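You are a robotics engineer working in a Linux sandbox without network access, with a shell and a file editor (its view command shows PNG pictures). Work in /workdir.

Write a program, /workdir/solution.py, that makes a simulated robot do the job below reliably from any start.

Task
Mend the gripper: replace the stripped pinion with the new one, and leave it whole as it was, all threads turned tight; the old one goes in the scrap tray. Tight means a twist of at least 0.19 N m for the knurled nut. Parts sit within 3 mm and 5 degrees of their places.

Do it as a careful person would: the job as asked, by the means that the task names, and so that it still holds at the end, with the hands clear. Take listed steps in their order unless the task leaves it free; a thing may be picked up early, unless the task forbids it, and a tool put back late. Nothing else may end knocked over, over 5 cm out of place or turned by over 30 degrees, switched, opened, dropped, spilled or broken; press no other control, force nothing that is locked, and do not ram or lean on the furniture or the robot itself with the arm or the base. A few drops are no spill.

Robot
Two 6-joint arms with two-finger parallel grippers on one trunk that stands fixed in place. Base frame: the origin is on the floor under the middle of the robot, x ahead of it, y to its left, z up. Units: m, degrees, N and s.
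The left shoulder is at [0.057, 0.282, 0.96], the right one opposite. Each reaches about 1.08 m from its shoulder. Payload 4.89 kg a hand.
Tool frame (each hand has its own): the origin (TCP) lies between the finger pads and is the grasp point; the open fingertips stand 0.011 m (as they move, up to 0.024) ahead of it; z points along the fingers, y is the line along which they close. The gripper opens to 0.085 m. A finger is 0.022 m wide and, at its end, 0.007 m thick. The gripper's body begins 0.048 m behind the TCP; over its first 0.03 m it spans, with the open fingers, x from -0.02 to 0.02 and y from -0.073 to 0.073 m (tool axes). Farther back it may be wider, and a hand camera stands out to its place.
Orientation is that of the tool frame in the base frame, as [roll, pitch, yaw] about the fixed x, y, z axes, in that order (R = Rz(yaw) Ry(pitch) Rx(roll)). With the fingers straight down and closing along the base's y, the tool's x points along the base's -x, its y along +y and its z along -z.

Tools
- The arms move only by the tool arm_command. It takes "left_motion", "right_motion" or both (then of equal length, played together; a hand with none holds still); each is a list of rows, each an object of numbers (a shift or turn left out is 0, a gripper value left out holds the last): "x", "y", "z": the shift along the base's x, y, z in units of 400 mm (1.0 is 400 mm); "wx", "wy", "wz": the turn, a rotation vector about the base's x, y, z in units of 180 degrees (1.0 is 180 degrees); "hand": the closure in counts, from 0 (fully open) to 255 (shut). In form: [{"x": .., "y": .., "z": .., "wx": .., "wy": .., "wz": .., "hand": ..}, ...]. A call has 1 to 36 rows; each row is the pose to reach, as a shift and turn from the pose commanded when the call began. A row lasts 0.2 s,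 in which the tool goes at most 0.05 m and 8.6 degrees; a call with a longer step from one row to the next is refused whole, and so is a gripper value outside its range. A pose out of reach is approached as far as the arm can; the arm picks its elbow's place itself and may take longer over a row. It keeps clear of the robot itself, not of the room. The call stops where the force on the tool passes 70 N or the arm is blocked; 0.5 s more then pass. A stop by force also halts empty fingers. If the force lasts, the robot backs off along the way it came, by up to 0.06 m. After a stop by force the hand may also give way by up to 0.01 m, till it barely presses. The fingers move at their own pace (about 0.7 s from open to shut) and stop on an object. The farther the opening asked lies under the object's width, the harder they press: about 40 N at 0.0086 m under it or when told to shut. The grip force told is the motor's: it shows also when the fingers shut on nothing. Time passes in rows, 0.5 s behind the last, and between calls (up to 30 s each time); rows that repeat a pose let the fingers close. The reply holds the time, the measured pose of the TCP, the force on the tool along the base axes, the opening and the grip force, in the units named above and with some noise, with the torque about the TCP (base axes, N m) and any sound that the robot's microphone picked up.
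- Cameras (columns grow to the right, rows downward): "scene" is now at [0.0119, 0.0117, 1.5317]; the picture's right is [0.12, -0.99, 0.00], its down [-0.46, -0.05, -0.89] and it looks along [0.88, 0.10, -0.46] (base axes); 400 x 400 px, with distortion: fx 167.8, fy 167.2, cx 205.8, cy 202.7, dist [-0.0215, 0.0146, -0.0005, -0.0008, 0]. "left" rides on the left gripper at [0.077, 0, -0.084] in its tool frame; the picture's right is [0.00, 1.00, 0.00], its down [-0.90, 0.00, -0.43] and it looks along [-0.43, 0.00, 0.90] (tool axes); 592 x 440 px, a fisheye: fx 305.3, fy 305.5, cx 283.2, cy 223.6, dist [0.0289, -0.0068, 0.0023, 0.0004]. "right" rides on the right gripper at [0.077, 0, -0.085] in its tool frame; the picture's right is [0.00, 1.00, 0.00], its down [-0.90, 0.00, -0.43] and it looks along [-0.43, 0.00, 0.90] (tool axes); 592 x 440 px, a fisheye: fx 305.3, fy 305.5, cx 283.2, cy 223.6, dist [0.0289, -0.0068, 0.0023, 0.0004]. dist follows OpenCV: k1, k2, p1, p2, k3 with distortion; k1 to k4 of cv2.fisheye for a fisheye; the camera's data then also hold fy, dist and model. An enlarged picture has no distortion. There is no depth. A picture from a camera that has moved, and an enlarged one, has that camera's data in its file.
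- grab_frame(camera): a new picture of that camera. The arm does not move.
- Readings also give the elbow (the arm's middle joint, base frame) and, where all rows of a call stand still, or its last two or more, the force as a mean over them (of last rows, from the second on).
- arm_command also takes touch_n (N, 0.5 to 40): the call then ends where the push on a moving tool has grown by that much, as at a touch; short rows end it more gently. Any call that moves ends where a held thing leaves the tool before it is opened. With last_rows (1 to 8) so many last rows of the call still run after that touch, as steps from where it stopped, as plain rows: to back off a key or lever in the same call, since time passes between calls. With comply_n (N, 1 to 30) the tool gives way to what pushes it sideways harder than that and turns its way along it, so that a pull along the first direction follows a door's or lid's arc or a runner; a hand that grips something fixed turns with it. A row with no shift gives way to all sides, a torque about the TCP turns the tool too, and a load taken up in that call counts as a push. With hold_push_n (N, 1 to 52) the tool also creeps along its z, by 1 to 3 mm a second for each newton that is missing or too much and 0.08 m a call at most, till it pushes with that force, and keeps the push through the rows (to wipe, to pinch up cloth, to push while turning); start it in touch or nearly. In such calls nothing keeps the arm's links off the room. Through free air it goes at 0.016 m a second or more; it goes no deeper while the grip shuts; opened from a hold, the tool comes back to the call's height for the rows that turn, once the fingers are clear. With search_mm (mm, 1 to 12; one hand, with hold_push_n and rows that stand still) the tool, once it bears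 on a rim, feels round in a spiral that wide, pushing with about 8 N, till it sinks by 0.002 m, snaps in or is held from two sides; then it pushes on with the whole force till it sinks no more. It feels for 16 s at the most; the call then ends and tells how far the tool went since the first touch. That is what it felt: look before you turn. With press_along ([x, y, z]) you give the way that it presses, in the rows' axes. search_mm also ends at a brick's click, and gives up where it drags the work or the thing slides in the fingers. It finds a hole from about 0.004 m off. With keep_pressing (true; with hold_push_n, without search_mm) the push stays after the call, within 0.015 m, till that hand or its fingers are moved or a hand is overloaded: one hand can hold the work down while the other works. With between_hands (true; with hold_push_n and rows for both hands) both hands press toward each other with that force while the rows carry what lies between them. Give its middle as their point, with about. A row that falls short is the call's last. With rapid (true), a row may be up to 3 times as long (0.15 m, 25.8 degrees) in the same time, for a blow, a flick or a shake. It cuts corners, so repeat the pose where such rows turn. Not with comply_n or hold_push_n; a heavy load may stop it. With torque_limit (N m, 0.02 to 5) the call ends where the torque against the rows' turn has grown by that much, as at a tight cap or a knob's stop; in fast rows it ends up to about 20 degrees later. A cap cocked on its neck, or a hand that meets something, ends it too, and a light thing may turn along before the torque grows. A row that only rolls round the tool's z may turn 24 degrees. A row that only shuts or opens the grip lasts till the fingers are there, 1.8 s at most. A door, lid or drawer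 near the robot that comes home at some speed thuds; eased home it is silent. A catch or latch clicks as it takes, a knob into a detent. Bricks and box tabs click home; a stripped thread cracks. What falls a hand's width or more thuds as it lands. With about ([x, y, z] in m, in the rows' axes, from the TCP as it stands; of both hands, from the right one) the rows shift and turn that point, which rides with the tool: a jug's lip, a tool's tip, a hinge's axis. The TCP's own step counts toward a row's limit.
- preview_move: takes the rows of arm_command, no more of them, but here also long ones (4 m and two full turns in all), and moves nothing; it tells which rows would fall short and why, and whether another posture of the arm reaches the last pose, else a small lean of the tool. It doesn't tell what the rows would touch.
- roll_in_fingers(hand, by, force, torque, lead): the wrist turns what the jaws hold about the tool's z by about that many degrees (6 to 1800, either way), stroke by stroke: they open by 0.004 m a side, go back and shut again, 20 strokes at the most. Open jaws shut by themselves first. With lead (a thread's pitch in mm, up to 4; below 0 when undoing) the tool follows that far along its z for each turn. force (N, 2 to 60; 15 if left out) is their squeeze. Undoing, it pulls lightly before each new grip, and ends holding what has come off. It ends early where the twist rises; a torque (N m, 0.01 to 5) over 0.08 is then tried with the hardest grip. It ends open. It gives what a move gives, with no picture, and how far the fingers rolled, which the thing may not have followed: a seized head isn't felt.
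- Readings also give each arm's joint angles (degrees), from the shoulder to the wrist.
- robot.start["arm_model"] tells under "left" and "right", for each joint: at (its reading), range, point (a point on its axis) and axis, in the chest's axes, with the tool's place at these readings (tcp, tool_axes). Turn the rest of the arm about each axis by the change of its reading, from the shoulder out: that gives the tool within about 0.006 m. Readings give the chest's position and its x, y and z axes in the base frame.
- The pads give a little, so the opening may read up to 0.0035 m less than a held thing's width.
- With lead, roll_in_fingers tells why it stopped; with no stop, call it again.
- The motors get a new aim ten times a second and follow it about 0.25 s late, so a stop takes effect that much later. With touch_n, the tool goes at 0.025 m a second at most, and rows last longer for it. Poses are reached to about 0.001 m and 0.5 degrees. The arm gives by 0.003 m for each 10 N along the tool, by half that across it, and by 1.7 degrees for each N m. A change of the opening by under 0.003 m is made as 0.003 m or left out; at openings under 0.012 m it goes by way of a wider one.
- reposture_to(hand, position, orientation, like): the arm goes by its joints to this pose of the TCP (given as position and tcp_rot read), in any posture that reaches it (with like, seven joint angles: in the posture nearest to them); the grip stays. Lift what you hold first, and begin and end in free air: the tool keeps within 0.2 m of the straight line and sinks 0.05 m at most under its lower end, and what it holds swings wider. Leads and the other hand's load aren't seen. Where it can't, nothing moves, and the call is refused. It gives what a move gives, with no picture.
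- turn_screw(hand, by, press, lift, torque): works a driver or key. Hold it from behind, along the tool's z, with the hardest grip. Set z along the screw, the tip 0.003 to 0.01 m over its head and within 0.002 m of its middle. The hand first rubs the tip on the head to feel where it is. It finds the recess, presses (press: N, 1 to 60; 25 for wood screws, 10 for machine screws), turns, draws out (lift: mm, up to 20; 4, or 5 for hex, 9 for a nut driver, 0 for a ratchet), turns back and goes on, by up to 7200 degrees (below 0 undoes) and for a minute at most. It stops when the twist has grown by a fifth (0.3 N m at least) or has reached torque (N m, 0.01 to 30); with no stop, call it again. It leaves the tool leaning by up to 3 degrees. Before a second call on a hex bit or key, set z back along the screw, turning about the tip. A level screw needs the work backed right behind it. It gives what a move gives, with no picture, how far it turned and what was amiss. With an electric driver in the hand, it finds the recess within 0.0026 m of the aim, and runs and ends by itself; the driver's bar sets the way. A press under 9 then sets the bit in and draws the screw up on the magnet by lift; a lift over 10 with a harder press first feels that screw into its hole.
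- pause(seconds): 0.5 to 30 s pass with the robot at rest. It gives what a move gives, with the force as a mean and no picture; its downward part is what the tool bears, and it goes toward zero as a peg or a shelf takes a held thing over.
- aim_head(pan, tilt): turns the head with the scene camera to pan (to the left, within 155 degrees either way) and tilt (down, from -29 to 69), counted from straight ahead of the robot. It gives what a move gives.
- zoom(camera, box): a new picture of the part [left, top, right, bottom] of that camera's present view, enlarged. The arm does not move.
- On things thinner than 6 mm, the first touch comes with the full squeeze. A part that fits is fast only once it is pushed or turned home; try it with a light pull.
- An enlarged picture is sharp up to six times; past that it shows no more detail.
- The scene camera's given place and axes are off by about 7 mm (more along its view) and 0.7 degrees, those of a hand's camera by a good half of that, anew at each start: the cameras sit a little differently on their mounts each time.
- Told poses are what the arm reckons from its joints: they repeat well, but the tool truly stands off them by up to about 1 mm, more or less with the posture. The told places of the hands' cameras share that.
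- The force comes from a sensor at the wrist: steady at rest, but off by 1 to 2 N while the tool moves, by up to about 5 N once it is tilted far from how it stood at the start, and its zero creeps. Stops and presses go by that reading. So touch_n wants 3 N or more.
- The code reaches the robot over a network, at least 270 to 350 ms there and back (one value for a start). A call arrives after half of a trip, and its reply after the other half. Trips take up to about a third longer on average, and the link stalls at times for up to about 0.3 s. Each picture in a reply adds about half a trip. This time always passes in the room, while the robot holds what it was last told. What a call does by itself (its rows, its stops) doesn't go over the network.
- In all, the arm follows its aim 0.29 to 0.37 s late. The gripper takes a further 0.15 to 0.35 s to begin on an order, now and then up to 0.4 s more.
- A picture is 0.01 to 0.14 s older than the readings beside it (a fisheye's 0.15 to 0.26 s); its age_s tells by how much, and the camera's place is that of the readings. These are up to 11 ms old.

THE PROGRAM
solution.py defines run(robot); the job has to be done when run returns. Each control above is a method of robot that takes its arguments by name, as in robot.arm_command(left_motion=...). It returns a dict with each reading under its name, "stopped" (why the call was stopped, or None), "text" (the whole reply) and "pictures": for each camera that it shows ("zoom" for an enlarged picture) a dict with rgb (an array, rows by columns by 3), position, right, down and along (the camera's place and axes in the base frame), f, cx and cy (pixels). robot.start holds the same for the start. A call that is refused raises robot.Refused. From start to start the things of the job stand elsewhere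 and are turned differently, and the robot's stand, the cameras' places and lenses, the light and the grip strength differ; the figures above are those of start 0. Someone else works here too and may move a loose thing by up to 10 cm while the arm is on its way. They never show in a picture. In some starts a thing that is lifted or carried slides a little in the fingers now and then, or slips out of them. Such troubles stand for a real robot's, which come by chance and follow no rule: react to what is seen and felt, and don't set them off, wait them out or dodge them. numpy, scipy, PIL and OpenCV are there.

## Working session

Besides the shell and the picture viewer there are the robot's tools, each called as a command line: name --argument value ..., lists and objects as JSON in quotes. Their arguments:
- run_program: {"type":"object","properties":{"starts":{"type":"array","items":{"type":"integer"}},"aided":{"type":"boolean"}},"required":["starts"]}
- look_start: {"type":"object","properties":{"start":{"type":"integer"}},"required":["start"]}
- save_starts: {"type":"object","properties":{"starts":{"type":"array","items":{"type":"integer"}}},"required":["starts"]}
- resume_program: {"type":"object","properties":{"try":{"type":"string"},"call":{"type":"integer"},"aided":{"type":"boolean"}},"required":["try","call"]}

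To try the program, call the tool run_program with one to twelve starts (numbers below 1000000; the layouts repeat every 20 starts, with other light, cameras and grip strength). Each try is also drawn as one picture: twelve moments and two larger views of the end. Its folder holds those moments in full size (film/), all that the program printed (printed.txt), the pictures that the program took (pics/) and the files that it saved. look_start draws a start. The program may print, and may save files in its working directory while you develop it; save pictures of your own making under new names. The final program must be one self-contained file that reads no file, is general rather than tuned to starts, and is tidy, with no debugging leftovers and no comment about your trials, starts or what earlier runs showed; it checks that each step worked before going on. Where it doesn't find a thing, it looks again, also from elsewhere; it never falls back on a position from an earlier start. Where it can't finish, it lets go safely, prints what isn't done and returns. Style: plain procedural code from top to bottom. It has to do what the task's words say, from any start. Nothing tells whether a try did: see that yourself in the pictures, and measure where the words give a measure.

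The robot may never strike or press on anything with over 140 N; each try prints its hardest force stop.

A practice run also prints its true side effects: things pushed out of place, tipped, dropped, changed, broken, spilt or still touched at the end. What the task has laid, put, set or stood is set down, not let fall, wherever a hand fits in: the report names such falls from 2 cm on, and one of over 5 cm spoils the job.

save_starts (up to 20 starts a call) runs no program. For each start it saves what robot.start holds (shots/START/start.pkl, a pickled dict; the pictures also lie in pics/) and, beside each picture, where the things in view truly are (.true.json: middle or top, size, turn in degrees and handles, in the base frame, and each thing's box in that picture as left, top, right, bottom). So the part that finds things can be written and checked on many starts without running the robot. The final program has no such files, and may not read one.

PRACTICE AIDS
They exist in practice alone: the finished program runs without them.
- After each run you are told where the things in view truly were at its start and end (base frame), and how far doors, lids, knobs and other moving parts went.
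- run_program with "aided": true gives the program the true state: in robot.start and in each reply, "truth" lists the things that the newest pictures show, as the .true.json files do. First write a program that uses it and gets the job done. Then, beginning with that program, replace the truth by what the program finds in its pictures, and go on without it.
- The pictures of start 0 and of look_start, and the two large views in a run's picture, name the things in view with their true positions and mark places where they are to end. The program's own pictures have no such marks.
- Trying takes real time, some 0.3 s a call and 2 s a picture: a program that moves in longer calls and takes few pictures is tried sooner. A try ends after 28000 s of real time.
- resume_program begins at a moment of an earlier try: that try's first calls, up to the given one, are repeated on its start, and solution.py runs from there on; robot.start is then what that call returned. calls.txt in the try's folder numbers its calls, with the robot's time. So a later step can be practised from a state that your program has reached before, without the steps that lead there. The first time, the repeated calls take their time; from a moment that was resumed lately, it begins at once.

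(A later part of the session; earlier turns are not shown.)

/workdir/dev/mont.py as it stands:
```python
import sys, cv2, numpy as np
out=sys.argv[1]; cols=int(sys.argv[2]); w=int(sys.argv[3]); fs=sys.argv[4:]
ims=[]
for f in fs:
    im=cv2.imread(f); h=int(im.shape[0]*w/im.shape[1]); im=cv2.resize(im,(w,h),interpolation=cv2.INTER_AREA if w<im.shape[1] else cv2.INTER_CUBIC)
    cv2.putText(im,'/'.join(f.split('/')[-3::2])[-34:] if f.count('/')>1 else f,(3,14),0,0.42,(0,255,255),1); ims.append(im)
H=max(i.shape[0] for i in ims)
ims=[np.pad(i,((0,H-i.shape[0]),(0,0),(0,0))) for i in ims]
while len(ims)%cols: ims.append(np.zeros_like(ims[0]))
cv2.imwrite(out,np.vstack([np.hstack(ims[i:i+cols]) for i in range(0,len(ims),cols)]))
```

```bash
cd /workdir; D=$(ls -d runs/* | tail -1); echo $D; cat $D/printed.txt | sed 's/(.stripped[^)]*),\?//g; s/rack jaw/rk/g; s/knurled //g; s/ j3,6=[^]]*]//; s/stop= \[\]//' | cut -c1-260; python3 dev/mont.py /tmp/a.png 6 300 $D/v*.png
```

```text
runs/008_start1
   look 1 new_loose [('rk', [0.784, 0.06, 0.817], -90.0, 1), ('rk', [0.77, 0.04, 0.817], 90.0, 1), ('new pinion', [0.766, -0.104, 0.754], -86.0, 0), ('brass collar', [0.677, 0.1, 0.745], 0.0, 0), ('shaft bracket', [0.678, 0.274, 0.746], 180.0, 0), ('nut', [0.6
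centre tipz=0.7573 t=325.6 p=[0.7659, -0.1041, 0.7809] e=[-0.1, -0.1, 0.3] r=[179.8, -0.4, 171.2] F=[-0.32, -0.33, -0.19] T=[0.06, -0.06, 0.0] w=0.0176 g=11.4 
grip tipz=0.7575 t=331.0 p=[0.7659, -0.1041, 0.7811] e=[-0.1, -0.1, 0.5] r=[180.0, -0.4, 81.3] F=[-0.61, -0.23, 0.37] T=[0.02, -0.12, -0.01] w=0.0176 g=20.8 
   look 2 new_held [('rk', [0.784, 0.06, 0.817], -90.0, 1), ('rk', [0.77, 0.04, 0.817], 90.0, 1), ('new pinion', [0.766, -0.104, 0.872], -86.0, 1), ('brass collar', [0.677, 0.1, 0.745], 0.0, 0), ('shaft bracket', [0.678, 0.274, 0.746], 180.0, 0), ('nut', [0.67
   look 3 new_over [('rk', [0.784, 0.06, 0.817], -90.0, 1), ('rk', [0.77, 0.04, 0.817], 90.0, 1), ('new pinion', [0.777, 0.05, 0.872], -77.0, 0), ('brass collar', [0.677, 0.1, 0.745], 0.0, 0), ('shaft bracket', [0.678, 0.274, 0.746], 180.0, 0), ('nut', [0.678,
probe(0, 0, 0) tipz=0.8320 t=339.9 p=[0.777, 0.0501, 0.8556] e=[0.2, -0.0, 0.0] r=[179.9, -0.3, 90.1] F=[-0.41, -0.47, -0.21] T=[0.08, -0.08, -0.01] w=0.0176 g=20.3 
probe(0, 1, 0) tipz=0.8320 t=344.9 p=[0.7769, 0.0506, 0.8556] e=[0.1, -0.5, 0.0] r=[179.9, -0.3, 90.1] F=[-0.14, -0.6, 0.41] T=[0.01, -0.07, -0.02] w=0.0176 g=20.1 
probe(0, 1.7, 0) tipz=0.8322 t=350.0 p=[0.7769, 0.0511, 0.8558] e=[0.1, -0.7, 0.2] r=[179.9, -0.1, 90.0] F=[-0.31, -2.03, 1.25] T=[-0.04, -0.05, -0.02] w=0.0176 g=19.8 
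probe(0, -2.4, 0) tipz=0.8365 t=355.0 p=[0.7769, 0.0472, 0.8601] e=[0.1, -0.5, 4.5] r=[179.8, -0.3, 90.0] F=[-1.83, -0.12, 7.23] T=[0.03, -0.11, -0.02] w=0.0173 g=20.0 
probe(1.7, 0, 0) tipz=0.8347 t=360.0 p=[0.7779, 0.0499, 0.8583] e=[-0.6, -0.2, 2.7] r=[-180.0, -0.3, 90.1] F=[-2.96, -0.15, 5.78] T=[0.07, -0.02, -0.01] w=0.0173 g=19.7 
on tipz=0.8110 t=365.8 p=[0.777, 0.0499, 0.8346] e=[0.2, -0.2, 0.0] r=[179.9, -0.3, 90.1] F=[-0.1, -0.6, -0.4] T=[0.07, -0.03, 0.01] w=0.0173 g=19.6 
   look 4 new_on [('rk', [0.784, 0.06, 0.817], -90.0, 1), ('rk', [0.77, 0.04, 0.817], 90.0, 1), ('new pinion', [0.777, 0.05, 0.808], -74.0, 2), ('brass collar', [0.677, 0.1, 0.745], 0.0, 0), ('shaft bracket', [0.678, 0.274, 0.746], 180.0, 0), ('nut', [0.678, 0
probe(0, 0, 0) tipz=0.8079 t=370.1 p=[0.7771, 0.0497, 0.8315] e=[0.3, -0.4, 4.9] r=[179.8, -0.2, 90.0] F=[-2.74, 0.68, 8.97] T=[0.07, 0.03, 0.0] w=0.0173 g=19.2 
probe(0, 0, 3) tipz=0.8079 t=375.3 p=[0.7773, 0.0499, 0.8315] e=[0.5, -0.2, 4.9] r=[179.8, -0.2, 92.8] F=[-2.4, 0.66, 9.15] T=[0.11, 0.1, -0.02] w=0.0173 g=18.5 
probe(0, 0, -6) tipz=0.8028 t=380.7 p=[0.777, 0.0498, 0.8264] e=[0.2, -0.3, -0.2] r=[179.9, -0.3, 84.0] F=[-0.28, -0.89, -0.05] T=[0.13, -0.05, 0.0] w=0.0173 g=19.4 
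probe(0, 0, 12) tipz=0.8078 t=386.4 p=[0.7774, 0.05, 0.8314] e=[0.6, -0.1, 4.8] r=[179.8, -0.2, 101.8] F=[-2.35, 0.55, 9.14] T=[0.09, 0.04, -0.05] w=0.0168 g=19.0 
   look 5 new_on [('rk', [0.784, 0.06, 0.817], -90.0, 1), ('rk', [0.77, 0.039, 0.817], 90.0, 1), ('new pinion', [0.777, 0.05, 0.809], -59.0, 0), ('brass collar', [0.677, 0.1, 0.745], 0.0, 0), ('shaft bracket', [0.678, 0.274, 0.746], 180.0, 0), ('nut', [0.678, 
seat tipz=0.8053 t=392.7 p=[0.7771, 0.0497, 0.8289] e=[0.3, -0.4, 9.3] r=[179.8, -0.2, 90.0] F=[-4.51, 1.16, 17.12] T=[0.11, 0.08, -0.03] w=0.0168 g=17.6 
   look 6 new_in [('rk', [0.784, 0.06, 0.817], -90.0, 1), ('rk', [0.77, 0.039, 0.817], 90.0, 1), ('new pinion', [0.777, 0.05, 0.805], -68.0, 0), ('brass collar', [0.677, 0.1, 0.745], 0.0, 0), ('shaft bracket', [0.678, 0.274, 0.746], 180.0, 0), ('nut', [0.678, 
   look 7 collar_loose [('rk', [0.784, 0.06, 0.817], -90.0, 1), ('rk', [0.77, 0.039, 0.817], 90.0, 1), ('new pinion', [0.777, 0.05, 0.805], -68.0, 0), ('brass collar', [0.677, 0.1, 0.745], 0.0, 0), ('shaft bracket', [0.678, 0.274, 0.746], 180.0, 0), ('nut', [0
centre tipz=0.7423 t=409.4 p=[0.677, 0.0997, 0.7659] e=[0.0, -0.3, -0.2] r=[180.0, -0.1, -89.8] F=[-0.59, -0.35, -0.23] T=[0.05, -0.1, 0.01] w=0.0147 g=12.6 
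grip tipz=0.7425 t=414.7 p=[0.677, 0.0995, 0.7661] e=[0.0, -0.5, 0.0] r=[179.6, -0.1, 179.9] F=[-0.44, -0.37, -0.01] T=[0.07, -0.01, -0.01] w=0.0147 g=24.1 
   look 8 collar_held [('rk', [0.784, 0.06, 0.817], -90.0, 1), ('rk', [0.77, 0.039, 0.817], 90.0, 1), ('new pinion', [0.777, 0.05, 0.805], -68.0, 0), ('brass collar', [0.677, 0.099, 0.878], 0.0, 0), ('shaft bracket', [0.678, 0.274, 0.746], 180.0, 0), ('nut', [
   look 9 collar_over [('rk', [0.784, 0.06, 0.817], -90.0, 1), ('rk', [0.77, 0.039, 0.817], 90.0, 1), ('new pinion', [0.777, 0.05, 0.805], -68.0, 0), ('brass collar', [0.777, 0.05, 0.878], -89.0, 0), ('shaft bracket', [0.678, 0.274, 0.746], 180.0, 0), ('nut', 
probe(0, 0, 0) tipz=0.8216 t=425.6 p=[0.777, 0.0498, 0.8452] e=[0.2, -0.3, 0.1] r=[179.9, -0.3, 90.3] F=[-0.44, -0.21, -0.34] T=[0.05, -0.06, -0.01] w=0.0147 g=24.2 
probe(0, 1.7, 0) tipz=0.8242 t=430.5 p=[0.7769, 0.051, 0.8478] e=[0.1, -0.8, 2.7] r=[179.9, -0.2, 90.3] F=[-1.33, -1.39, 4.11] T=[-0.05, -0.07, -0.01] w=0.0147 g=24.1 
probe(0, -2.4, 0) tipz=0.8255 t=435.7 p=[0.7772, 0.0475, 0.8491] e=[0.4, -0.2, 4.0] r=[179.8, -0.4, 90.3] F=[-2.8, 0.54, 6.93] T=[0.06, -0.09, 0.01] w=0.0147 g=23.7 
seat tipz=0.8156 t=441.3 p=[0.7772, 0.0497, 0.8392] e=[0.4, -0.4, 9.1] r=[179.8, -0.3, 90.3] F=[-3.66, 1.18, 16.32] T=[0.04, 0.06, -0.01] w=0.0147 g=24.3 
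   look 10 collar_in [('rk', [0.785, 0.06, 0.817], -90.0, 1), ('rk', [0.77, 0.039, 0.817], 90.0, 1), ('new pinion', [0.777, 0.05, 0.805], -68.0, 0), ('brass collar', [0.777, 0.05, 0.821], -89.0, 0), ('shaft bracket', [0.678, 0.274, 0.746], 180.0, 0), ('nut', [
   look 11 bracket_loose [('rk', [0.785, 0.06, 0.817], -90.0, 1), ('rk', [0.77, 0.039, 0.817], 90.0, 1), ('new pinion', [0.777, 0.05, 0.805], -68.0, 0), ('brass collar', [0.777, 0.05, 0.821], -89.0, 0), ('shaft bracket', [0.644, 0.315, 0.746], -177.0, 0), ('nu
grip tipz=0.7454 t=453.9 p=[0.6782, 0.2743, 0.769] e=[0.2, -0.1, 3.4] r=[180.0, -0.2, 89.8] F=[-0.74, -0.27, 6.46] T=[0.01, 0.03, -0.02] w=0.0272 g=0.3 
   look 12 bracket_held [('rk', [0.785, 0.06, 0.817], -90.0, 1), ('rk', [0.77, 0.039, 0.817], 90.0, 1), ('new pinion', [0.777, 0.05, 0.805], -68.0, 0), ('brass collar', [0.777, 0.05, 0.821], -89.0, 0), ('shaft bracket', [0.653, 0.315, 0.746], -177.0, 0), ('nut
   look 13 bracket_over [('rk', [0.785, 0.06, 0.817], -90.0, 1), ('rk', [0.77, 0.039, 0.817], 90.0, 1), ('new pinion', [0.777, 0.05, 0.805], -68.0, 0), ('brass collar', [0.777, 0.05, 0.821], -89.0, 0), ('shaft bracket', [0.653, 0.315, 0.746], -177.0, 0), ('nut
probe(0, 0, 0) tipz=0.8307 t=464.9 p=[0.7767, 0.0499, 0.8543] e=[-0.1, -0.2, -0.3] r=[179.7, 0.0, -179.9] F=[-0.6, -0.09, -0.62] T=[0.01, -0.12, 0.0] w=0.0272 g=0.2 
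probe(1, 0, 0) tipz=0.8317 t=470.1 p=[0.7777, 0.0501, 0.8553] e=[-0.1, -0.0, 0.7] r=[179.7, 0.0, -179.9] F=[-0.59, -0.45, -0.24] T=[0.02, -0.1, 0.0] w=0.0272 g=0.1 
probe(-1.7, 0, 0) tipz=0.8308 t=475.3 p=[0.7752, 0.0502, 0.8544] e=[0.1, 0.1, -0.2] r=[179.7, 0.0, -179.9] F=[-0.45, -0.24, -0.15] T=[0.03, -0.06, -0.01] w=0.0272 g=0.0 
probe(0, 0, 2) tipz=0.8314 t=480.5 p=[0.7768, 0.0499, 0.855] e=[-0.0, -0.2, 0.4] r=[179.7, 0.0, -178.2] F=[-0.2, -0.39, -0.2] T=[0.09, -0.04, -0.01] w=0.0272 g=0.1 
seat tipz=0.8185 t=486.8 p=[0.7771, 0.0499, 0.8421] e=[0.3, -0.2, 0.5] r=[179.8, 0.0, -179.9] F=[-0.3, -0.3, -0.06] T=[0.03, -0.05, 0.01] w=0.0272 g=0.0 
   look 14 bracket_in [('rk', [0.785, 0.06, 0.817], -90.0, 1), ('rk', [0.77, 0.039, 0.817], 90.0, 1), ('new pinion', [0.777, 0.05, 0.805], -68.0, 0), ('brass collar', [0.777, 0.05, 0.821], -89.0, 0), ('shaft bracket', [0.653, 0.315, 0.746], -177.0, 0), ('nut',
   look 15 nut_loose [('rk', [0.785, 0.06, 0.817], -90.0, 1), ('rk', [0.77, 0.039, 0.817], 90.0, 1), ('new pinion', [0.777, 0.05, 0.805], -68.0, 0), ('brass collar', [0.777, 0.05, 0.821], -89.0, 0), ('shaft bracket', [0.653, 0.315, 0.746], -177.0, 0), ('nut', 
centre tipz=0.7453 t=500.2 p=[0.6779, 0.1497, 0.7689] e=[-0.1, -0.3, -0.2] r=[179.7, -0.3, -89.9] F=[-0.55, -0.43, 0.06] T=[0.07, -0.07, 0.0] w=0.0248 g=12.6 
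grip tipz=0.7456 t=505.5 p=[0.6781, 0.1496, 0.7692] e=[0.1, -0.4, 0.1] r=[179.9, -0.4, 179.8] F=[-0.59, -0.49, -0.65] T=[0.03, -0.07, 0.02] w=0.0248 g=27.9 
   look 16 nut_held [('rk', [0.785, 0.06, 0.817], -90.0, 1), ('rk', [0.77, 0.039, 0.817], 90.0, 1), ('new pinion', [0.777, 0.05, 0.805], -68.0, 0), ('brass collar', [0.777, 0.05, 0.821], -89.0, 0), ('shaft bracket', [0.653, 0.315, 0.746], -177.0, 0), ('nut', [
probe(0, 0, 0) tipz=0.8345 t=513.9 p=[0.7357, 0.05, 0.8581] e=[-0.1, -0.2, 0.0] r=[179.9, -0.4, 179.9] F=[-0.47, -0.13, 0.74] T=[0.09, -0.1, 0.01] w=0.0248 g=28.0 
probe(1, 0, 0) tipz=0.8347 t=519.1 p=[0.7362, 0.05, 0.8583] e=[-0.6, -0.2, 0.2] r=[179.8, -0.5, 179.8] F=[-3.47, -0.02, 0.64] T=[0.09, -0.07, -0.02] w=0.0248 g=27.7 
probe(-1.7, 0, 0) tipz=0.8354 t=524.3 p=[0.7345, 0.0499, 0.859] e=[0.4, -0.3, 0.9] r=[179.8, -0.3, 179.9] F=[1.1, -0.28, 0.04] T=[0.1, -0.21, 0.01] w=0.0243 g=26.2 
probe(0, 2.4, 0) tipz=0.8353 t=529.5 p=[0.7337, 0.0513, 0.8589] e=[-2.1, -1.3, 0.8] r=[-179.8, -0.7, 179.8] F=[-5.36, -2.19, 1.79] T=[-0.12, 0.02, 0.01] w=0.0243 g=26.2 
wind tipz=0.8428 t=534.5 p=[0.7358, 0.05, 0.8664] e=[0.0, -0.2, 0.3] r=[179.7, -0.2, -30.8] F=[-0.3, -0.1, -0.3] T=[0.01, -0.07, -0.03] w=0.0243 g=26.4 
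on tipz=0.8363 t=536.9 p=[0.7358, 0.0498, 0.8599] e=[0.0, -0.4, 2.8] r=[179.8, -0.2, -30.3] F=[-1.52, -0.01, 6.14] T=[0.13, 0.03, -0.02] w=0.0243 g=26.0 
   look 17 nut_on [('rk', [0.782, 0.061, 0.817], -90.0, 1), ('rk', [0.768, 0.041, 0.817], 90.0, 1), ('new pinion', [0.775, 0.051, 0.805], -68.0, 0), ('brass collar', [0.775, 0.051, 0.821], -89.0, 0), ('shaft bracket', [0.653, 0.315, 0.746], -177.0, 0), ('nut',
{'left': (array([0.73578, 0.05016, 0.8571 ]), array([[ 8.61629160e-01, -5.07538363e-01, -1.03359590e-19],
       [-5.07538363e-01, -8.61629160e-01, -5.83520168e-20],
       [-2.66160928e-19,  2.19440790e-19, -1.00000000e+00]])), 'right': (array([ 0.4495, -0.5   ,  1.1   ]), array([[-9.99998477e-01, -1.74532837e-03, -2.13741080e-19],
       [-1.74532837e-03,  9.99998477e-01,  1.22464493e-16],
       [ 1.20370622e-35,  1.22464680e-16, -1.00000000e+00]]))}
```

View /tmp/a.png

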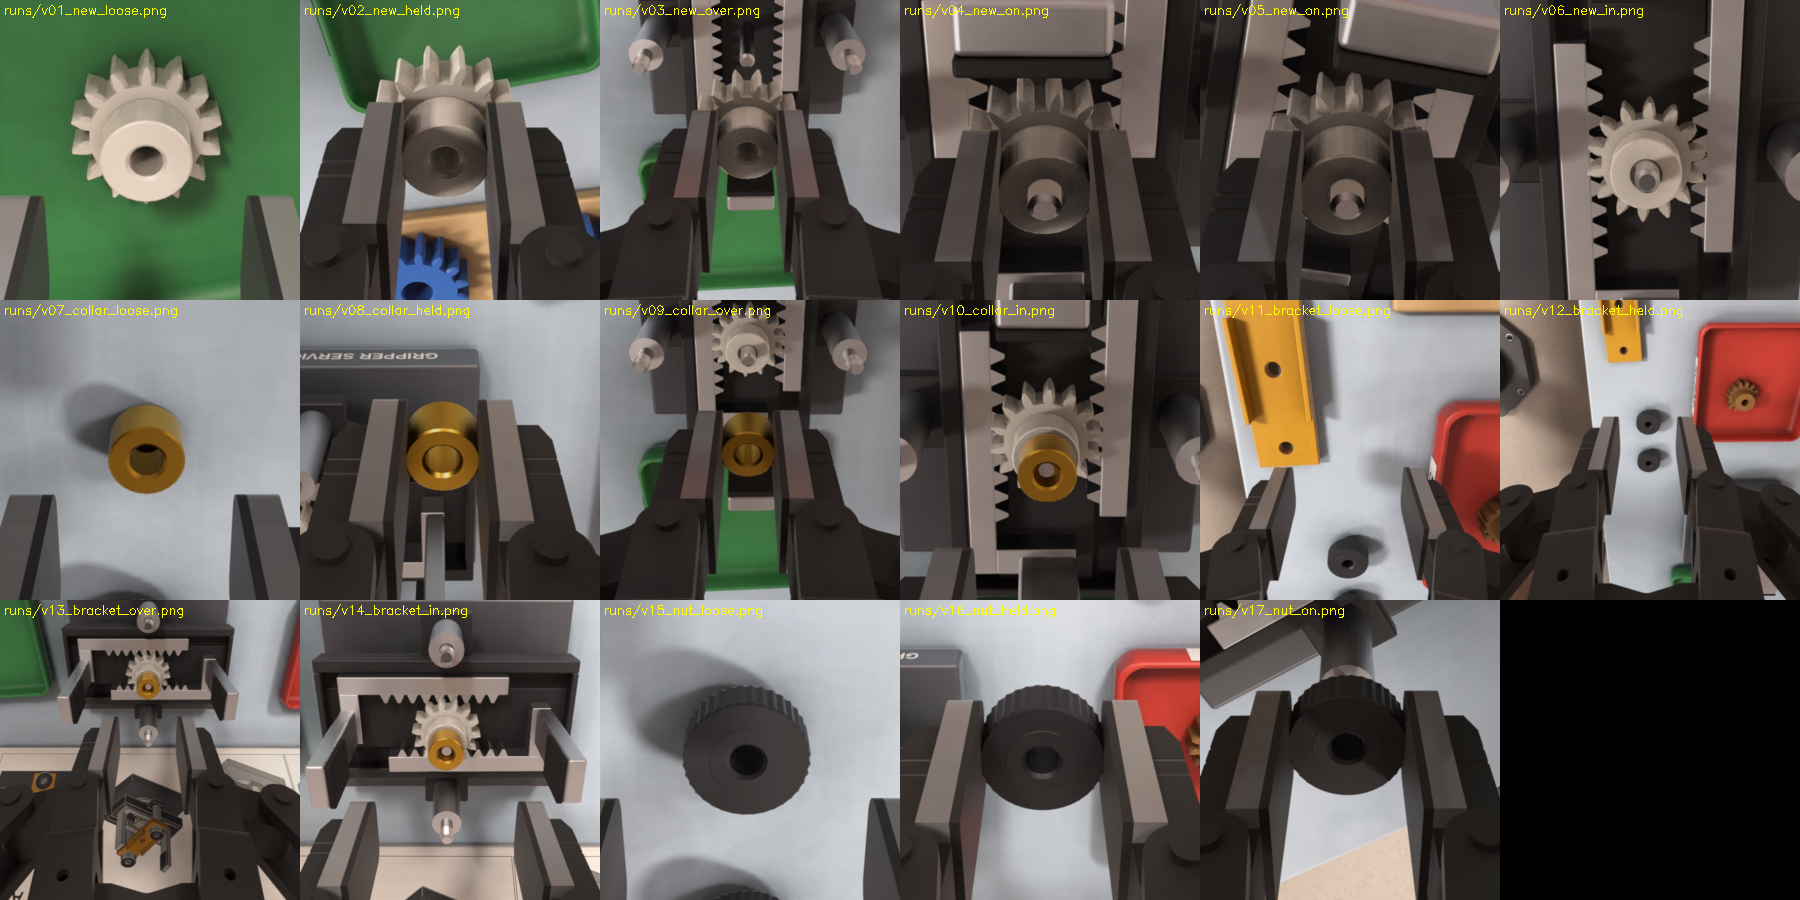

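```bash
cd /workdir; grep -n -e '^lift' -e '^pull' runs/007_start1/printed.txt | head -3 | cut -c1-120; sed -n 40,48p runs/007_start1/calls.txt
```

```text
43:pull t=114.2 p=[0.7356, 0.05, 0.8598] e=[-0.2, -0.2, -0.3] r=[180.0, -0.1, 151.3] F=[-0.12, -0.24, -0.51] T=[0.01, -0
44:lift t=115.6 p=[0.7359, 0.0498, 0.8709] e=[0.1, -0.4, -0.7] r=[180.0, -0.1, 151.3] F=[-0.4, -0.1, -1.1] T=[0.01, -0.0
45:lift t=117.0 p=[0.7357, 0.0499, 0.8916] e=[-0.1, -0.3, 0.0] r=[180.0, -0.1, 151.3] F=[0.1, -0.4, -0.5] T=[0.05, 0.02,
40 97.9 s arm_command
41 101.9 s arm_command
42 107.0 s arm_command
43 109.6 s arm_command
44 110.8 s arm_command
45 112.6 s arm_command
46 114.2 s arm_command
47 115.6 s arm_command
48 117.0 s arm_command
```

```bash
cd /workdir; ls; ls dev runs; cat dev/base.py
```

```text
dev
pics
runs
shots
solution.py
start0
tab.py
dev:
base.py
e1.py
e2.py
e3.py
e4.py
e5.py
e6.py
mont.py

runs:
002_start1
003_start1
004_start1
005_start1
006_start1
006_start9
007_start0
007_start1
007_start13
007_start7
008_start1
import numpy as np, cv2, pickle, time
from scipy.spatial.transform import Rotation as Rot

DOWN = np.array([[-1.,0,0],[0,1,0],[0,0,-1]])
S = {'aim':{}}
def rz(d): return Rot.from_euler('z', d, degrees=True).as_matrix()
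def ry(d): return Rot.from_euler('y', d, degrees=True).as_matrix()
def rx(d): return Rot.from_euler('x', d, degrees=True).as_matrix()
def pose(hand):
    r = S['last']
    return np.array(r[hand+'_position']), Rot.from_euler('xyz', r[hand+'_tcp_rot'], degrees=True).as_matrix()
def note(r, sync=()):
    if 'left_position' in r: S['last'] = r
    for h in sync: S['aim'][h] = pose(h)
    return r
def counts(w): return int(np.clip(round((0.0872-w)/0.0003466),0,255))
def row(d, w, g=None):
    o = dict(zip(['x','y','z','wx','wy','wz'], [float(v) for v in list(np.array(d)/0.4)+list(np.array(w)/180)]))
    if g is not None: o['hand'] = counts(g)
    return o
def play(robot, hand, steps, **kw):
    r = note(robot.arm_command(**{hand+'_motion': [row(*s) for s in steps]}, **kw))
    p, R = S['aim'][hand]
    if r['stopped'] or 'hold_push_n' in kw or 'comply_n' in kw: S['aim'][hand] = pose(hand)
    else: S['aim'][hand] = (p+steps[-1][0], Rot.from_rotvec(steps[-1][1], degrees=True).as_matrix()@R)
    return r
def move(robot, hand, p, R=None, grip=None, step=0.04, astep=8.0, hold=0, **kw):
    while True:
        p0, R0 = S['aim'][hand]
        if R is None: R = R0
        d = np.array(p) - p0
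        w = Rot.from_matrix(R @ R0.T).as_rotvec(degrees=True)
        n = max(1, int(np.ceil(max(np.linalg.norm(d)/step, np.linalg.norm(w)/astep))))
        m = min(n, 36-hold)
        r = play(robot, hand, [(d*i/n, w*i/n, grip) for i in list(range(1, m+1)) + [m]*hold], **kw)
        if m == n or r['stopped']: return r
Z3 = np.zeros(3)
def grip(robot, hand, w, hold=2):
    return play(robot, hand, [(Z3,Z3,w)]*(1+hold))
def roll(robot, hand, deg, lead=0, astep=23.5, pre=None, post=None, hold=0, **kw):
    z = S['aim'][hand][1][:,2]
    n = int(np.ceil(abs(deg)/astep))
    st = [(z*lead*deg/360*i/n, z*deg*i/n, None) for i in range(1,n+1)]
    st += [st[-1]]*hold
    if pre is not None: st = [(Z3,Z3,pre)] + st
    if post is not None: st += [(st[-1][0], st[-1][1], post)]
    return play(robot, hand, st, **kw)
def keep(name, pic):
    cv2.imwrite(name+'.png', pic['rgb'][:,:,::-1])
    pickle.dump(pic, open(name+'.pkl','wb'))
def brief(r, hand):
    skip = ('chest','head','left_','right_','clock','left joints','right joints')
    extra = [l for l in r['text'].split('\n') if not l.startswith(skip)]
    e = np.round((pose(hand)[0]-S['aim'][hand][0])*1000,1).tolist()
    return f"t={r.get('clock')} p={r.get(hand+'_position')} e={e} r={r.get(hand+'_tcp_rot')} F={r.get(hand+'_mean force',r.get(hand+'_wrist_force'))} T={r.get(hand+'_torque')} w={r.get(hand+'_grip_width')} g={r.get(hand+'_gripper_force')} j3,6={r.get(hand+'_joint angles')[3::3]} stop={(r['stopped'] or '')[:60]} {[e for e in extra if not e.startswith('stopped')]}"
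def truth(r, *names):
    return [(x['name'], x.get('centre'), x.get('yaw'), x.get('tilt')) for x in r.get('truth') or [] if any(n in x['name'] for n in names)]
TIP = 0.0236
UP = np.array([0,0,1.])
def frame(yaw, tilt=0): return rz(yaw)@ry(-tilt)@DOWN
def tipof(hand):
    p,R = pose(hand); return p+TIP*R[:,2]
def aimtip(hand):
    p,R = S['aim'][hand]; return p+TIP*R[:,2]
def go(robot, hand, tip, R=None, **kw):
    if R is None: R = S['aim'][hand][1]
    return move(robot, hand, np.array(tip)-TIP*R[:,2], R, **kw)
def elbow(hand, tip, R):
    s = 1 if hand=='left' else -1
    z = R[:,2]
    w = np.array(tip)-(TIP+0.242)*z-np.array([0.06,0.42*s,0.96])
    a = np.arctan2(w[1],w[0])+s*np.arcsin(0.134/np.hypot(*w[:2]))
    u = np.array([np.cos(a),np.sin(a),0]); n = np.cross(UP,u)
    k = np.cross(z,n); k/=np.linalg.norm(k)
    w = w-0.1*k
    c = ((w@u)**2+w[2]**2-0.425**2-0.392**2)/(2*0.425*0.392)
    return np.degrees(np.arccos(min(c,1)))
def lean(hand, tip, yaw, bend=14):
    for t in np.arange(0,45,0.5):
        if elbow(hand,tip,frame(yaw,t))>=bend: return t
    return 45
def bearing(hand, p):
    return np.degrees(np.arctan2(p[1]-(0.42 if hand=='left' else -0.42), p[0]-0.06))
def look(robot, hand, point, radius, tag):
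    p,R = pose(hand)
    c = (np.array(point)-p)@R-np.array([0.077,0,-0.0845])
    v = np.array([c[1], c@[-0.9026,0,-0.4305], c@[-0.4305,0,0.9026]])
    th = np.arctan2(np.hypot(*v[:2]),v[2]); d = v[:2]/max(np.hypot(*v[:2]),1e-9)
    cam = S.get('cam') or robot.start['pictures'][hand]
    uv = np.array([cam['cx'],cam['cy']])+cam['f']*th*(1+0.0289*th*th)*d
    h = float(np.clip(cam['f']*radius/np.linalg.norm(v),49,215))
    uv = np.clip(uv,[h,h],[592-h,440-h])
    r = robot.zoom(camera=hand, box=[int(uv[0]-h),int(uv[1]-h),int(uv[0]-h)+int(2*h),int(uv[1]-h)+int(2*h)])
    pic = dict(r['pictures']['zoom']); pic['tool']=pose(hand); pic['truth']=r.get('truth'); pic['width']=S['last'][hand+'_grip_width']; pic['point']=np.array(point)
    S['n']=S.get('n',0)+1
    rgb=pic.pop('rgb'); cv2.imwrite(f"v{S['n']:02d}_{tag}.png", rgb[:,:,::-1]); pickle.dump(pic,open(f"v{S['n']:02d}_{tag}.pkl",'wb')); pic['rgb']=rgb
    print('   look',S['n'],tag,truth(r,'nut','rack','pinion','collar','bracket'))
    return pic
```

```bash
cd /workdir; cat dev/e5.py; echo ------; cat dev/e6.py; nproc; free -g
```

```text
def run(robot):
    note(robot.start, ['left','right'])
    def P(tag, r): print(tag, brief(r,H)); return r
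    T = {t['name']:np.array(t.get('centre',t.get('top'))) for t in robot.start['truth']}
    G = T['shaft bracket']*[1,1,0]
    H = 'left' if G[1]>-0.02 else 'right'
    O = 'right' if H=='left' else 'left'
    s = 1 if H=='left' else -1
    robot.aim_head(pan=0, tilt=42)
    z = robot.zoom(camera='scene', box=[140,140,270,270]); keep('head', z['pictures']['zoom'])
    move(robot,O,[0.45,-0.5*s,1.1],DOWN)
    def j6(): return S['last'][H+'_joint angles'][6]*s
    def wind(to, **kw): return roll(robot,H,j6()-to,**kw)
    at = lambda x,y,z: G+[x,y,z]
    P('over', go(robot,H,at(-0.02,0,0.90),frame(0),hold=1))
    look(robot,H,at(0,0,0.82),0.075,'cal0')
    for k,a in enumerate((90,80,-260)):
        P('roll',roll(robot,H,a*s,hold=1)); look(robot,H,at(0,0,0.82),0.075,f'cal{k+1}')
    roll(robot,H,90*s)
    P('over', go(robot,H,at(-0.06,0.03,0.87),frame(0),hold=1))
    look(robot,H,at(0,0,0.82),0.075,'cal4')
    studs=[]; tilts=[]
    parks=[at(-0.10,0.10,0.74),at(-0.10,0.15,0.74)]
    for i,dx in enumerate((-0.041,0.041)):
        c = at(dx,0,0.837)
        yaw = bearing(H,c); tilt = lean(H,c+[0,0,0.012],yaw); R=frame(yaw,tilt)
        print('nut',i,yaw,tilt)
        P('over',go(robot,H,c+[-0.01*i,0,0.03],R,grip=0.014))
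        P('near',go(robot,H,c+[0,0,0.006],R))
        r=P('touch',go(robot,H,c+[0,0,-0.002],R,step=0.003,hold=2)); print('tip z',tipof(H))
        P('up',go(robot,H,c+[0,0,0.004],R))
        grip(robot,H,0.036,0)
        c = c+[0,0,-0.0055+0.027*np.sin(np.radians(tilt))*0.7]
        P('down',go(robot,H,c,R,step=0.006))
        look(robot,H,c,0.028,f'nut{i}_pre')
        P('grip',grip(robot,H,0.0,1)); t1=tipof(H); print('tip',t1)
        P('break',roll(robot,H,-20,astep=5,post=0.032))
        P('r90',roll(robot,H,110))
        P('grip',grip(robot,H,0.022,1)); t2=tipof(H); print('tip',t2)
        a=rz(yaw)[:,1]; b=rz(yaw)[:,0]
        c = c+a*((t1-c)@a)+b*((t2-c)@b); print('centre',c)
        grip(robot,H,0.032,0)
        go(robot,H,c)
        turned=20; 
        for k in range(9):
            P('back',wind(-168))
            if k==2: go(robot,H,aimtip(H)-[0,0,0.001])
            P('undo',roll(robot,H,-336,lead=0.001,pre=0.0225 if tilt>0 else 0.021,post=0.032))
            turned+=336
            if turned>2250: break
        wind(-168) if False else None
        n=S['aim'][H][1]; back=Rot.from_matrix(R@n.T).as_rotvec(degrees=True)@n[:,2]
        P('home',roll(robot,H,back%360))
        P('deep',go(robot,H,[c[0],c[1],0.8345],R))
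        P('grip',grip(robot,H,0.0,0))
        P('pull',go(robot,H,[c[0],c[1],0.8365],R,hold=2))
        P('lift',go(robot,H,[c[0],c[1],0.848],R,step=0.006))
        P('lift',go(robot,H,[c[0]-0.01*i,c[1],0.868],R,step=0.02))
        look(robot,H,aimtip(H),0.03,f'nut{i}_held')
        studs.append(c*[1,1,0]); tilts.append((yaw,tilt))
        go(robot,H,parks[i]+[0,0,0.128],frame(0,tilt))
        go(robot,H,parks[i]+[0,0,0.015])
        P('set',go(robot,H,parks[i]+[0,0,0.004],step=0.004,hold=2))
        grip(robot,H,0.036,0)
        go(robot,H,parks[i]+[0,0,0.045],frame(0),hold=1)
        look(robot,H,parks[i]+[0,0,0.007],0.035,f'nut{i}_parked')
        go(robot,H,parks[i]+[0,0,0.13])
    C=(studs[0]+studs[1])/2
    go(robot,H,C+[0,0,0.87],frame(0),grip=0.042,hold=1)
    look(robot,H,C+[0,0,0.82],0.065,'bracket_on')
    P('down',go(robot,H,C+[0,0,0.819],step=0.02))
    P('grip',grip(robot,H,0.0,1))
    look(robot,H,C+[0,0,0.82],0.06,'bracket_held')
    P('lift',go(robot,H,C+[0,0,0.839],step=0.004))
    P('lift',go(robot,H,C+[0,0,0.875],step=0.02))
    pb=at(-0.10,0.225,0.74)
    go(robot,H,pb+[0,0,0.135],frame(-90))
    look(robot,H,aimtip(H),0.06,'bracket_carried')
    go(robot,H,pb+[0,0,0.012])
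    P('set',go(robot,H,pb+[0,0,0.001],step=0.004,hold=2))
    grip(robot,H,0.044,0)
    go(robot,H,pb+[0,0,0.06],hold=1)
    look(robot,H,pb,0.07,'bracket_parked')
    go(robot,H,pb+[0,0,0.135])
    go(robot,H,C+[0,0,0.875],frame(-90),grip=0.030,hold=1)
    look(robot,H,C+[0,0,0.80],0.06,'collar_on')
    P('down',go(robot,H,C+[0,0,0.8075],step=0.02))
    look(robot,H,C+[0,0,0.805],0.03,'collar_pre')
    P('grip',grip(robot,H,0.0,1))
    P('lift',go(robot,H,C+[0,0,0.83],step=0.005))
    P('lift',go(robot,H,C+[0,0,0.875],step=0.02,hold=1))
    look(robot,H,aimtip(H),0.03,'collar_held')
    pc=at(-0.10,0.05,0.74)
    go(robot,H,pc+[0,0,0.135],frame(0))
    go(robot,H,pc+[0,0,0.012])
    P('set',go(robot,H,pc+[0,0,0.0015],step=0.004,hold=2))
    grip(robot,H,0.030,0)
    go(robot,H,pc+[0,0,0.045],hold=1)
    look(robot,H,pc+[0,0,0.006],0.035,'collar_parked')
    go(robot,H,pc+[0,0,0.135])
    go(robot,H,C+[0,-0.03,0.875],frame(-90),hold=1)
    look(robot,H,C+[0,0,0.795],0.04,'old_on')
    go(robot,H,C+[0,0,0.875])
    P('down',go(robot,H,C+[0,0,0.797],step=0.02))
    look(robot,H,C+[0,0,0.80],0.03,'old_pre')
    P('grip',grip(robot,H,0.0,1))
    P('lift',go(robot,H,C+[0,0,0.812],step=0.004))
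    P('lift',go(robot,H,C+[0,0,0.88],step=0.012,hold=1))
    look(robot,H,aimtip(H),0.03,'old_held')
    look(robot,H,C+[0,0,0.795],0.05,'empty')
    ps=at(-0.01,0.18,0.744)
    t=lean(H,ps+[0,0,0.06],bearing(H,ps))
    go(robot,H,ps+[-0.03,-0.03,0.136],frame(0))
    go(robot,H,ps+[0,0,0.04],frame(bearing(H,ps),t))
    P('set',go(robot,H,ps+[0,0,0.010],step=0.005,touch_n=4))
    grip(robot,H,0.036,0)
    go(robot,H,ps+[0,0,0.06],hold=1)
    look(robot,H,ps,0.08,'scrap')
    go(robot,H,ps+[-0.05,-0.03,0.14],frame(0))
    go(robot,H,C+[-0.03,0,0.88],frame(0),hold=1)
    look(robot,H,C+[0,0,0.80],0.06,'empty2')
    print('STUDS',studs,tilts,S['aim'])
------
def run(robot):
    note(robot.pause(seconds=0.5), ['left','right'])
    H='left'; s=1
    def P(tag, r): print(tag, 'tipz=%.4f'%tipof(H)[2], brief(r,H)); return r
    r=robot.grab_frame(camera=H); S['cam']=r['pictures'][H]
    G=np.array([0.777,0.05,0]); C=np.array([0.77682,0.05013,0]); studs=[np.array([0.73578,0.05016,0]),np.array([0.81786,0.05011,0])]
    def j6(): return S['last'][H+'_joint angles'][6]*s
    def wind(to, **kw): return roll(robot,H,j6()-to,**kw)
    def fetch(p, z, yaw, w, name):
        p=np.array([*p[:2],0])
        go(robot,H,p+[0,0,0.87],frame(yaw+90 if name!='bracket' else yaw),grip=w+0.014)
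        go(robot,H,p+[0,0,z+0.035],hold=1)
        look(robot,H,p+[0,0,z],0.03 if name!='bracket' else 0.07,name+'_loose')
        go(robot,H,p+[0,0,z],step=0.015)
        if name!='bracket':
            P('centre',grip(robot,H,w-0.003,0)); grip(robot,H,w+0.008,0); roll(robot,H,90)
        P('grip',grip(robot,H,w-0.005,1))
        go(robot,H,p+[0,0,0.875],step=0.025,hold=1)
        look(robot,H,aimtip(H),0.03 if name!='bracket' else 0.06,name+'_held')
    def probe(c, z0, z1, offs, R):
        for o in offs:
            go(robot,H,c+[o[0]/1000,o[1]/1000,z0],rz(o[2])@R,hold=1)
            P(f'probe{o}',go(robot,H,c+[o[0]/1000,o[1]/1000,z1],step=0.002,hold=2))
            go(robot,H,c+[o[0]/1000,o[1]/1000,z0],step=0.005)
    ph=(86%25.714); yaw=-90-ph
    fetch([0.766,-0.104],0.757,yaw,0.018,'new')
    R=frame(-90)
    go(robot,H,C+[0,0,0.875],R,hold=1); look(robot,H,aimtip(H),0.04,'new_over')
    probe(C,0.839,0.832,[(0,0,0),(0,1,0),(0,1.7,0),(0,-2.4,0),(1.7,0,0)],R)
    go(robot,H,C+[0,0,0.839],R)
    P('on',go(robot,H,C+[0,0,0.811],step=0.003,hold=1)); look(robot,H,C+[0,0,0.80],0.03,'new_on')
    probe(C,0.811,0.803,[(0,0,0),(0,0,3),(0,0,-6),(0,0,12)],R)
    look(robot,H,C+[0,0,0.80],0.03,'new_on')
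    go(robot,H,C+[0,0,0.811],R)
    P('seat',go(robot,H,C+[0,0,0.796],step=0.002,hold=2))
    grip(robot,H,0.028,0)
    go(robot,H,C+[0,0,0.875]); go(robot,H,C+[0,-0.03,0.875],hold=1); look(robot,H,C+[0,0,0.795],0.04,'new_in')
    fetch([0.677,0.1],0.7425,0,0.015,'collar')
    go(robot,H,C+[0,0,0.875],R,hold=1); look(robot,H,aimtip(H),0.04,'collar_over')
    probe(C,0.8285,0.8215,[(0,0,0),(0,1.7,0),(0,-2.4,0)],R)
    go(robot,H,C+[0,0,0.8285],R)
    P('seat',go(robot,H,C+[0,0,0.8065],step=0.003,hold=2))
    grip(robot,H,0.026,0)
    go(robot,H,C+[0,0,0.875],hold=1); look(robot,H,C+[0,0,0.81],0.04,'collar_in')
    fetch([0.678,0.2744],0.742,-90,0.032,'bracket')
    R=frame(0)
    go(robot,H,C+[0,0,0.875],R,hold=1); look(robot,H,aimtip(H),0.06,'bracket_over')
    probe(C,0.839,0.831,[(0,0,0),(1,0,0),(-1.7,0,0),(0,0,2)],R)
    go(robot,H,C+[0,0,0.839],R)
    P('seat',go(robot,H,C+[0,0,0.818],step=0.002,hold=2))
    grip(robot,H,0.042,0)
    go(robot,H,C+[0,0,0.875],hold=1); look(robot,H,C+[0,0,0.82],0.06,'bracket_in')
    fetch([0.678,0.15],0.7455,0,0.025,'nut')
    c=studs[0]
    go(robot,H,c+[0,0,0.87],R); 
    probe(c,0.8425,0.8345,[(0,0,0),(1,0,0),(-1.7,0,0),(0,2.4,0)],R)
    go(robot,H,c+[0,0,0.8425],R)
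    P('wind',wind(168))
    P('on',go(robot,H,c+[0,0,0.8335],step=0.002,hold=2))
    look(robot,H,c+[0,0,0.84],0.03,'nut_on')
    print(S['aim'])
2
               total        used        free      shared  buff/cache   available
Mem:               3           0           3           0           0           3
Swap:              0           0           0
```

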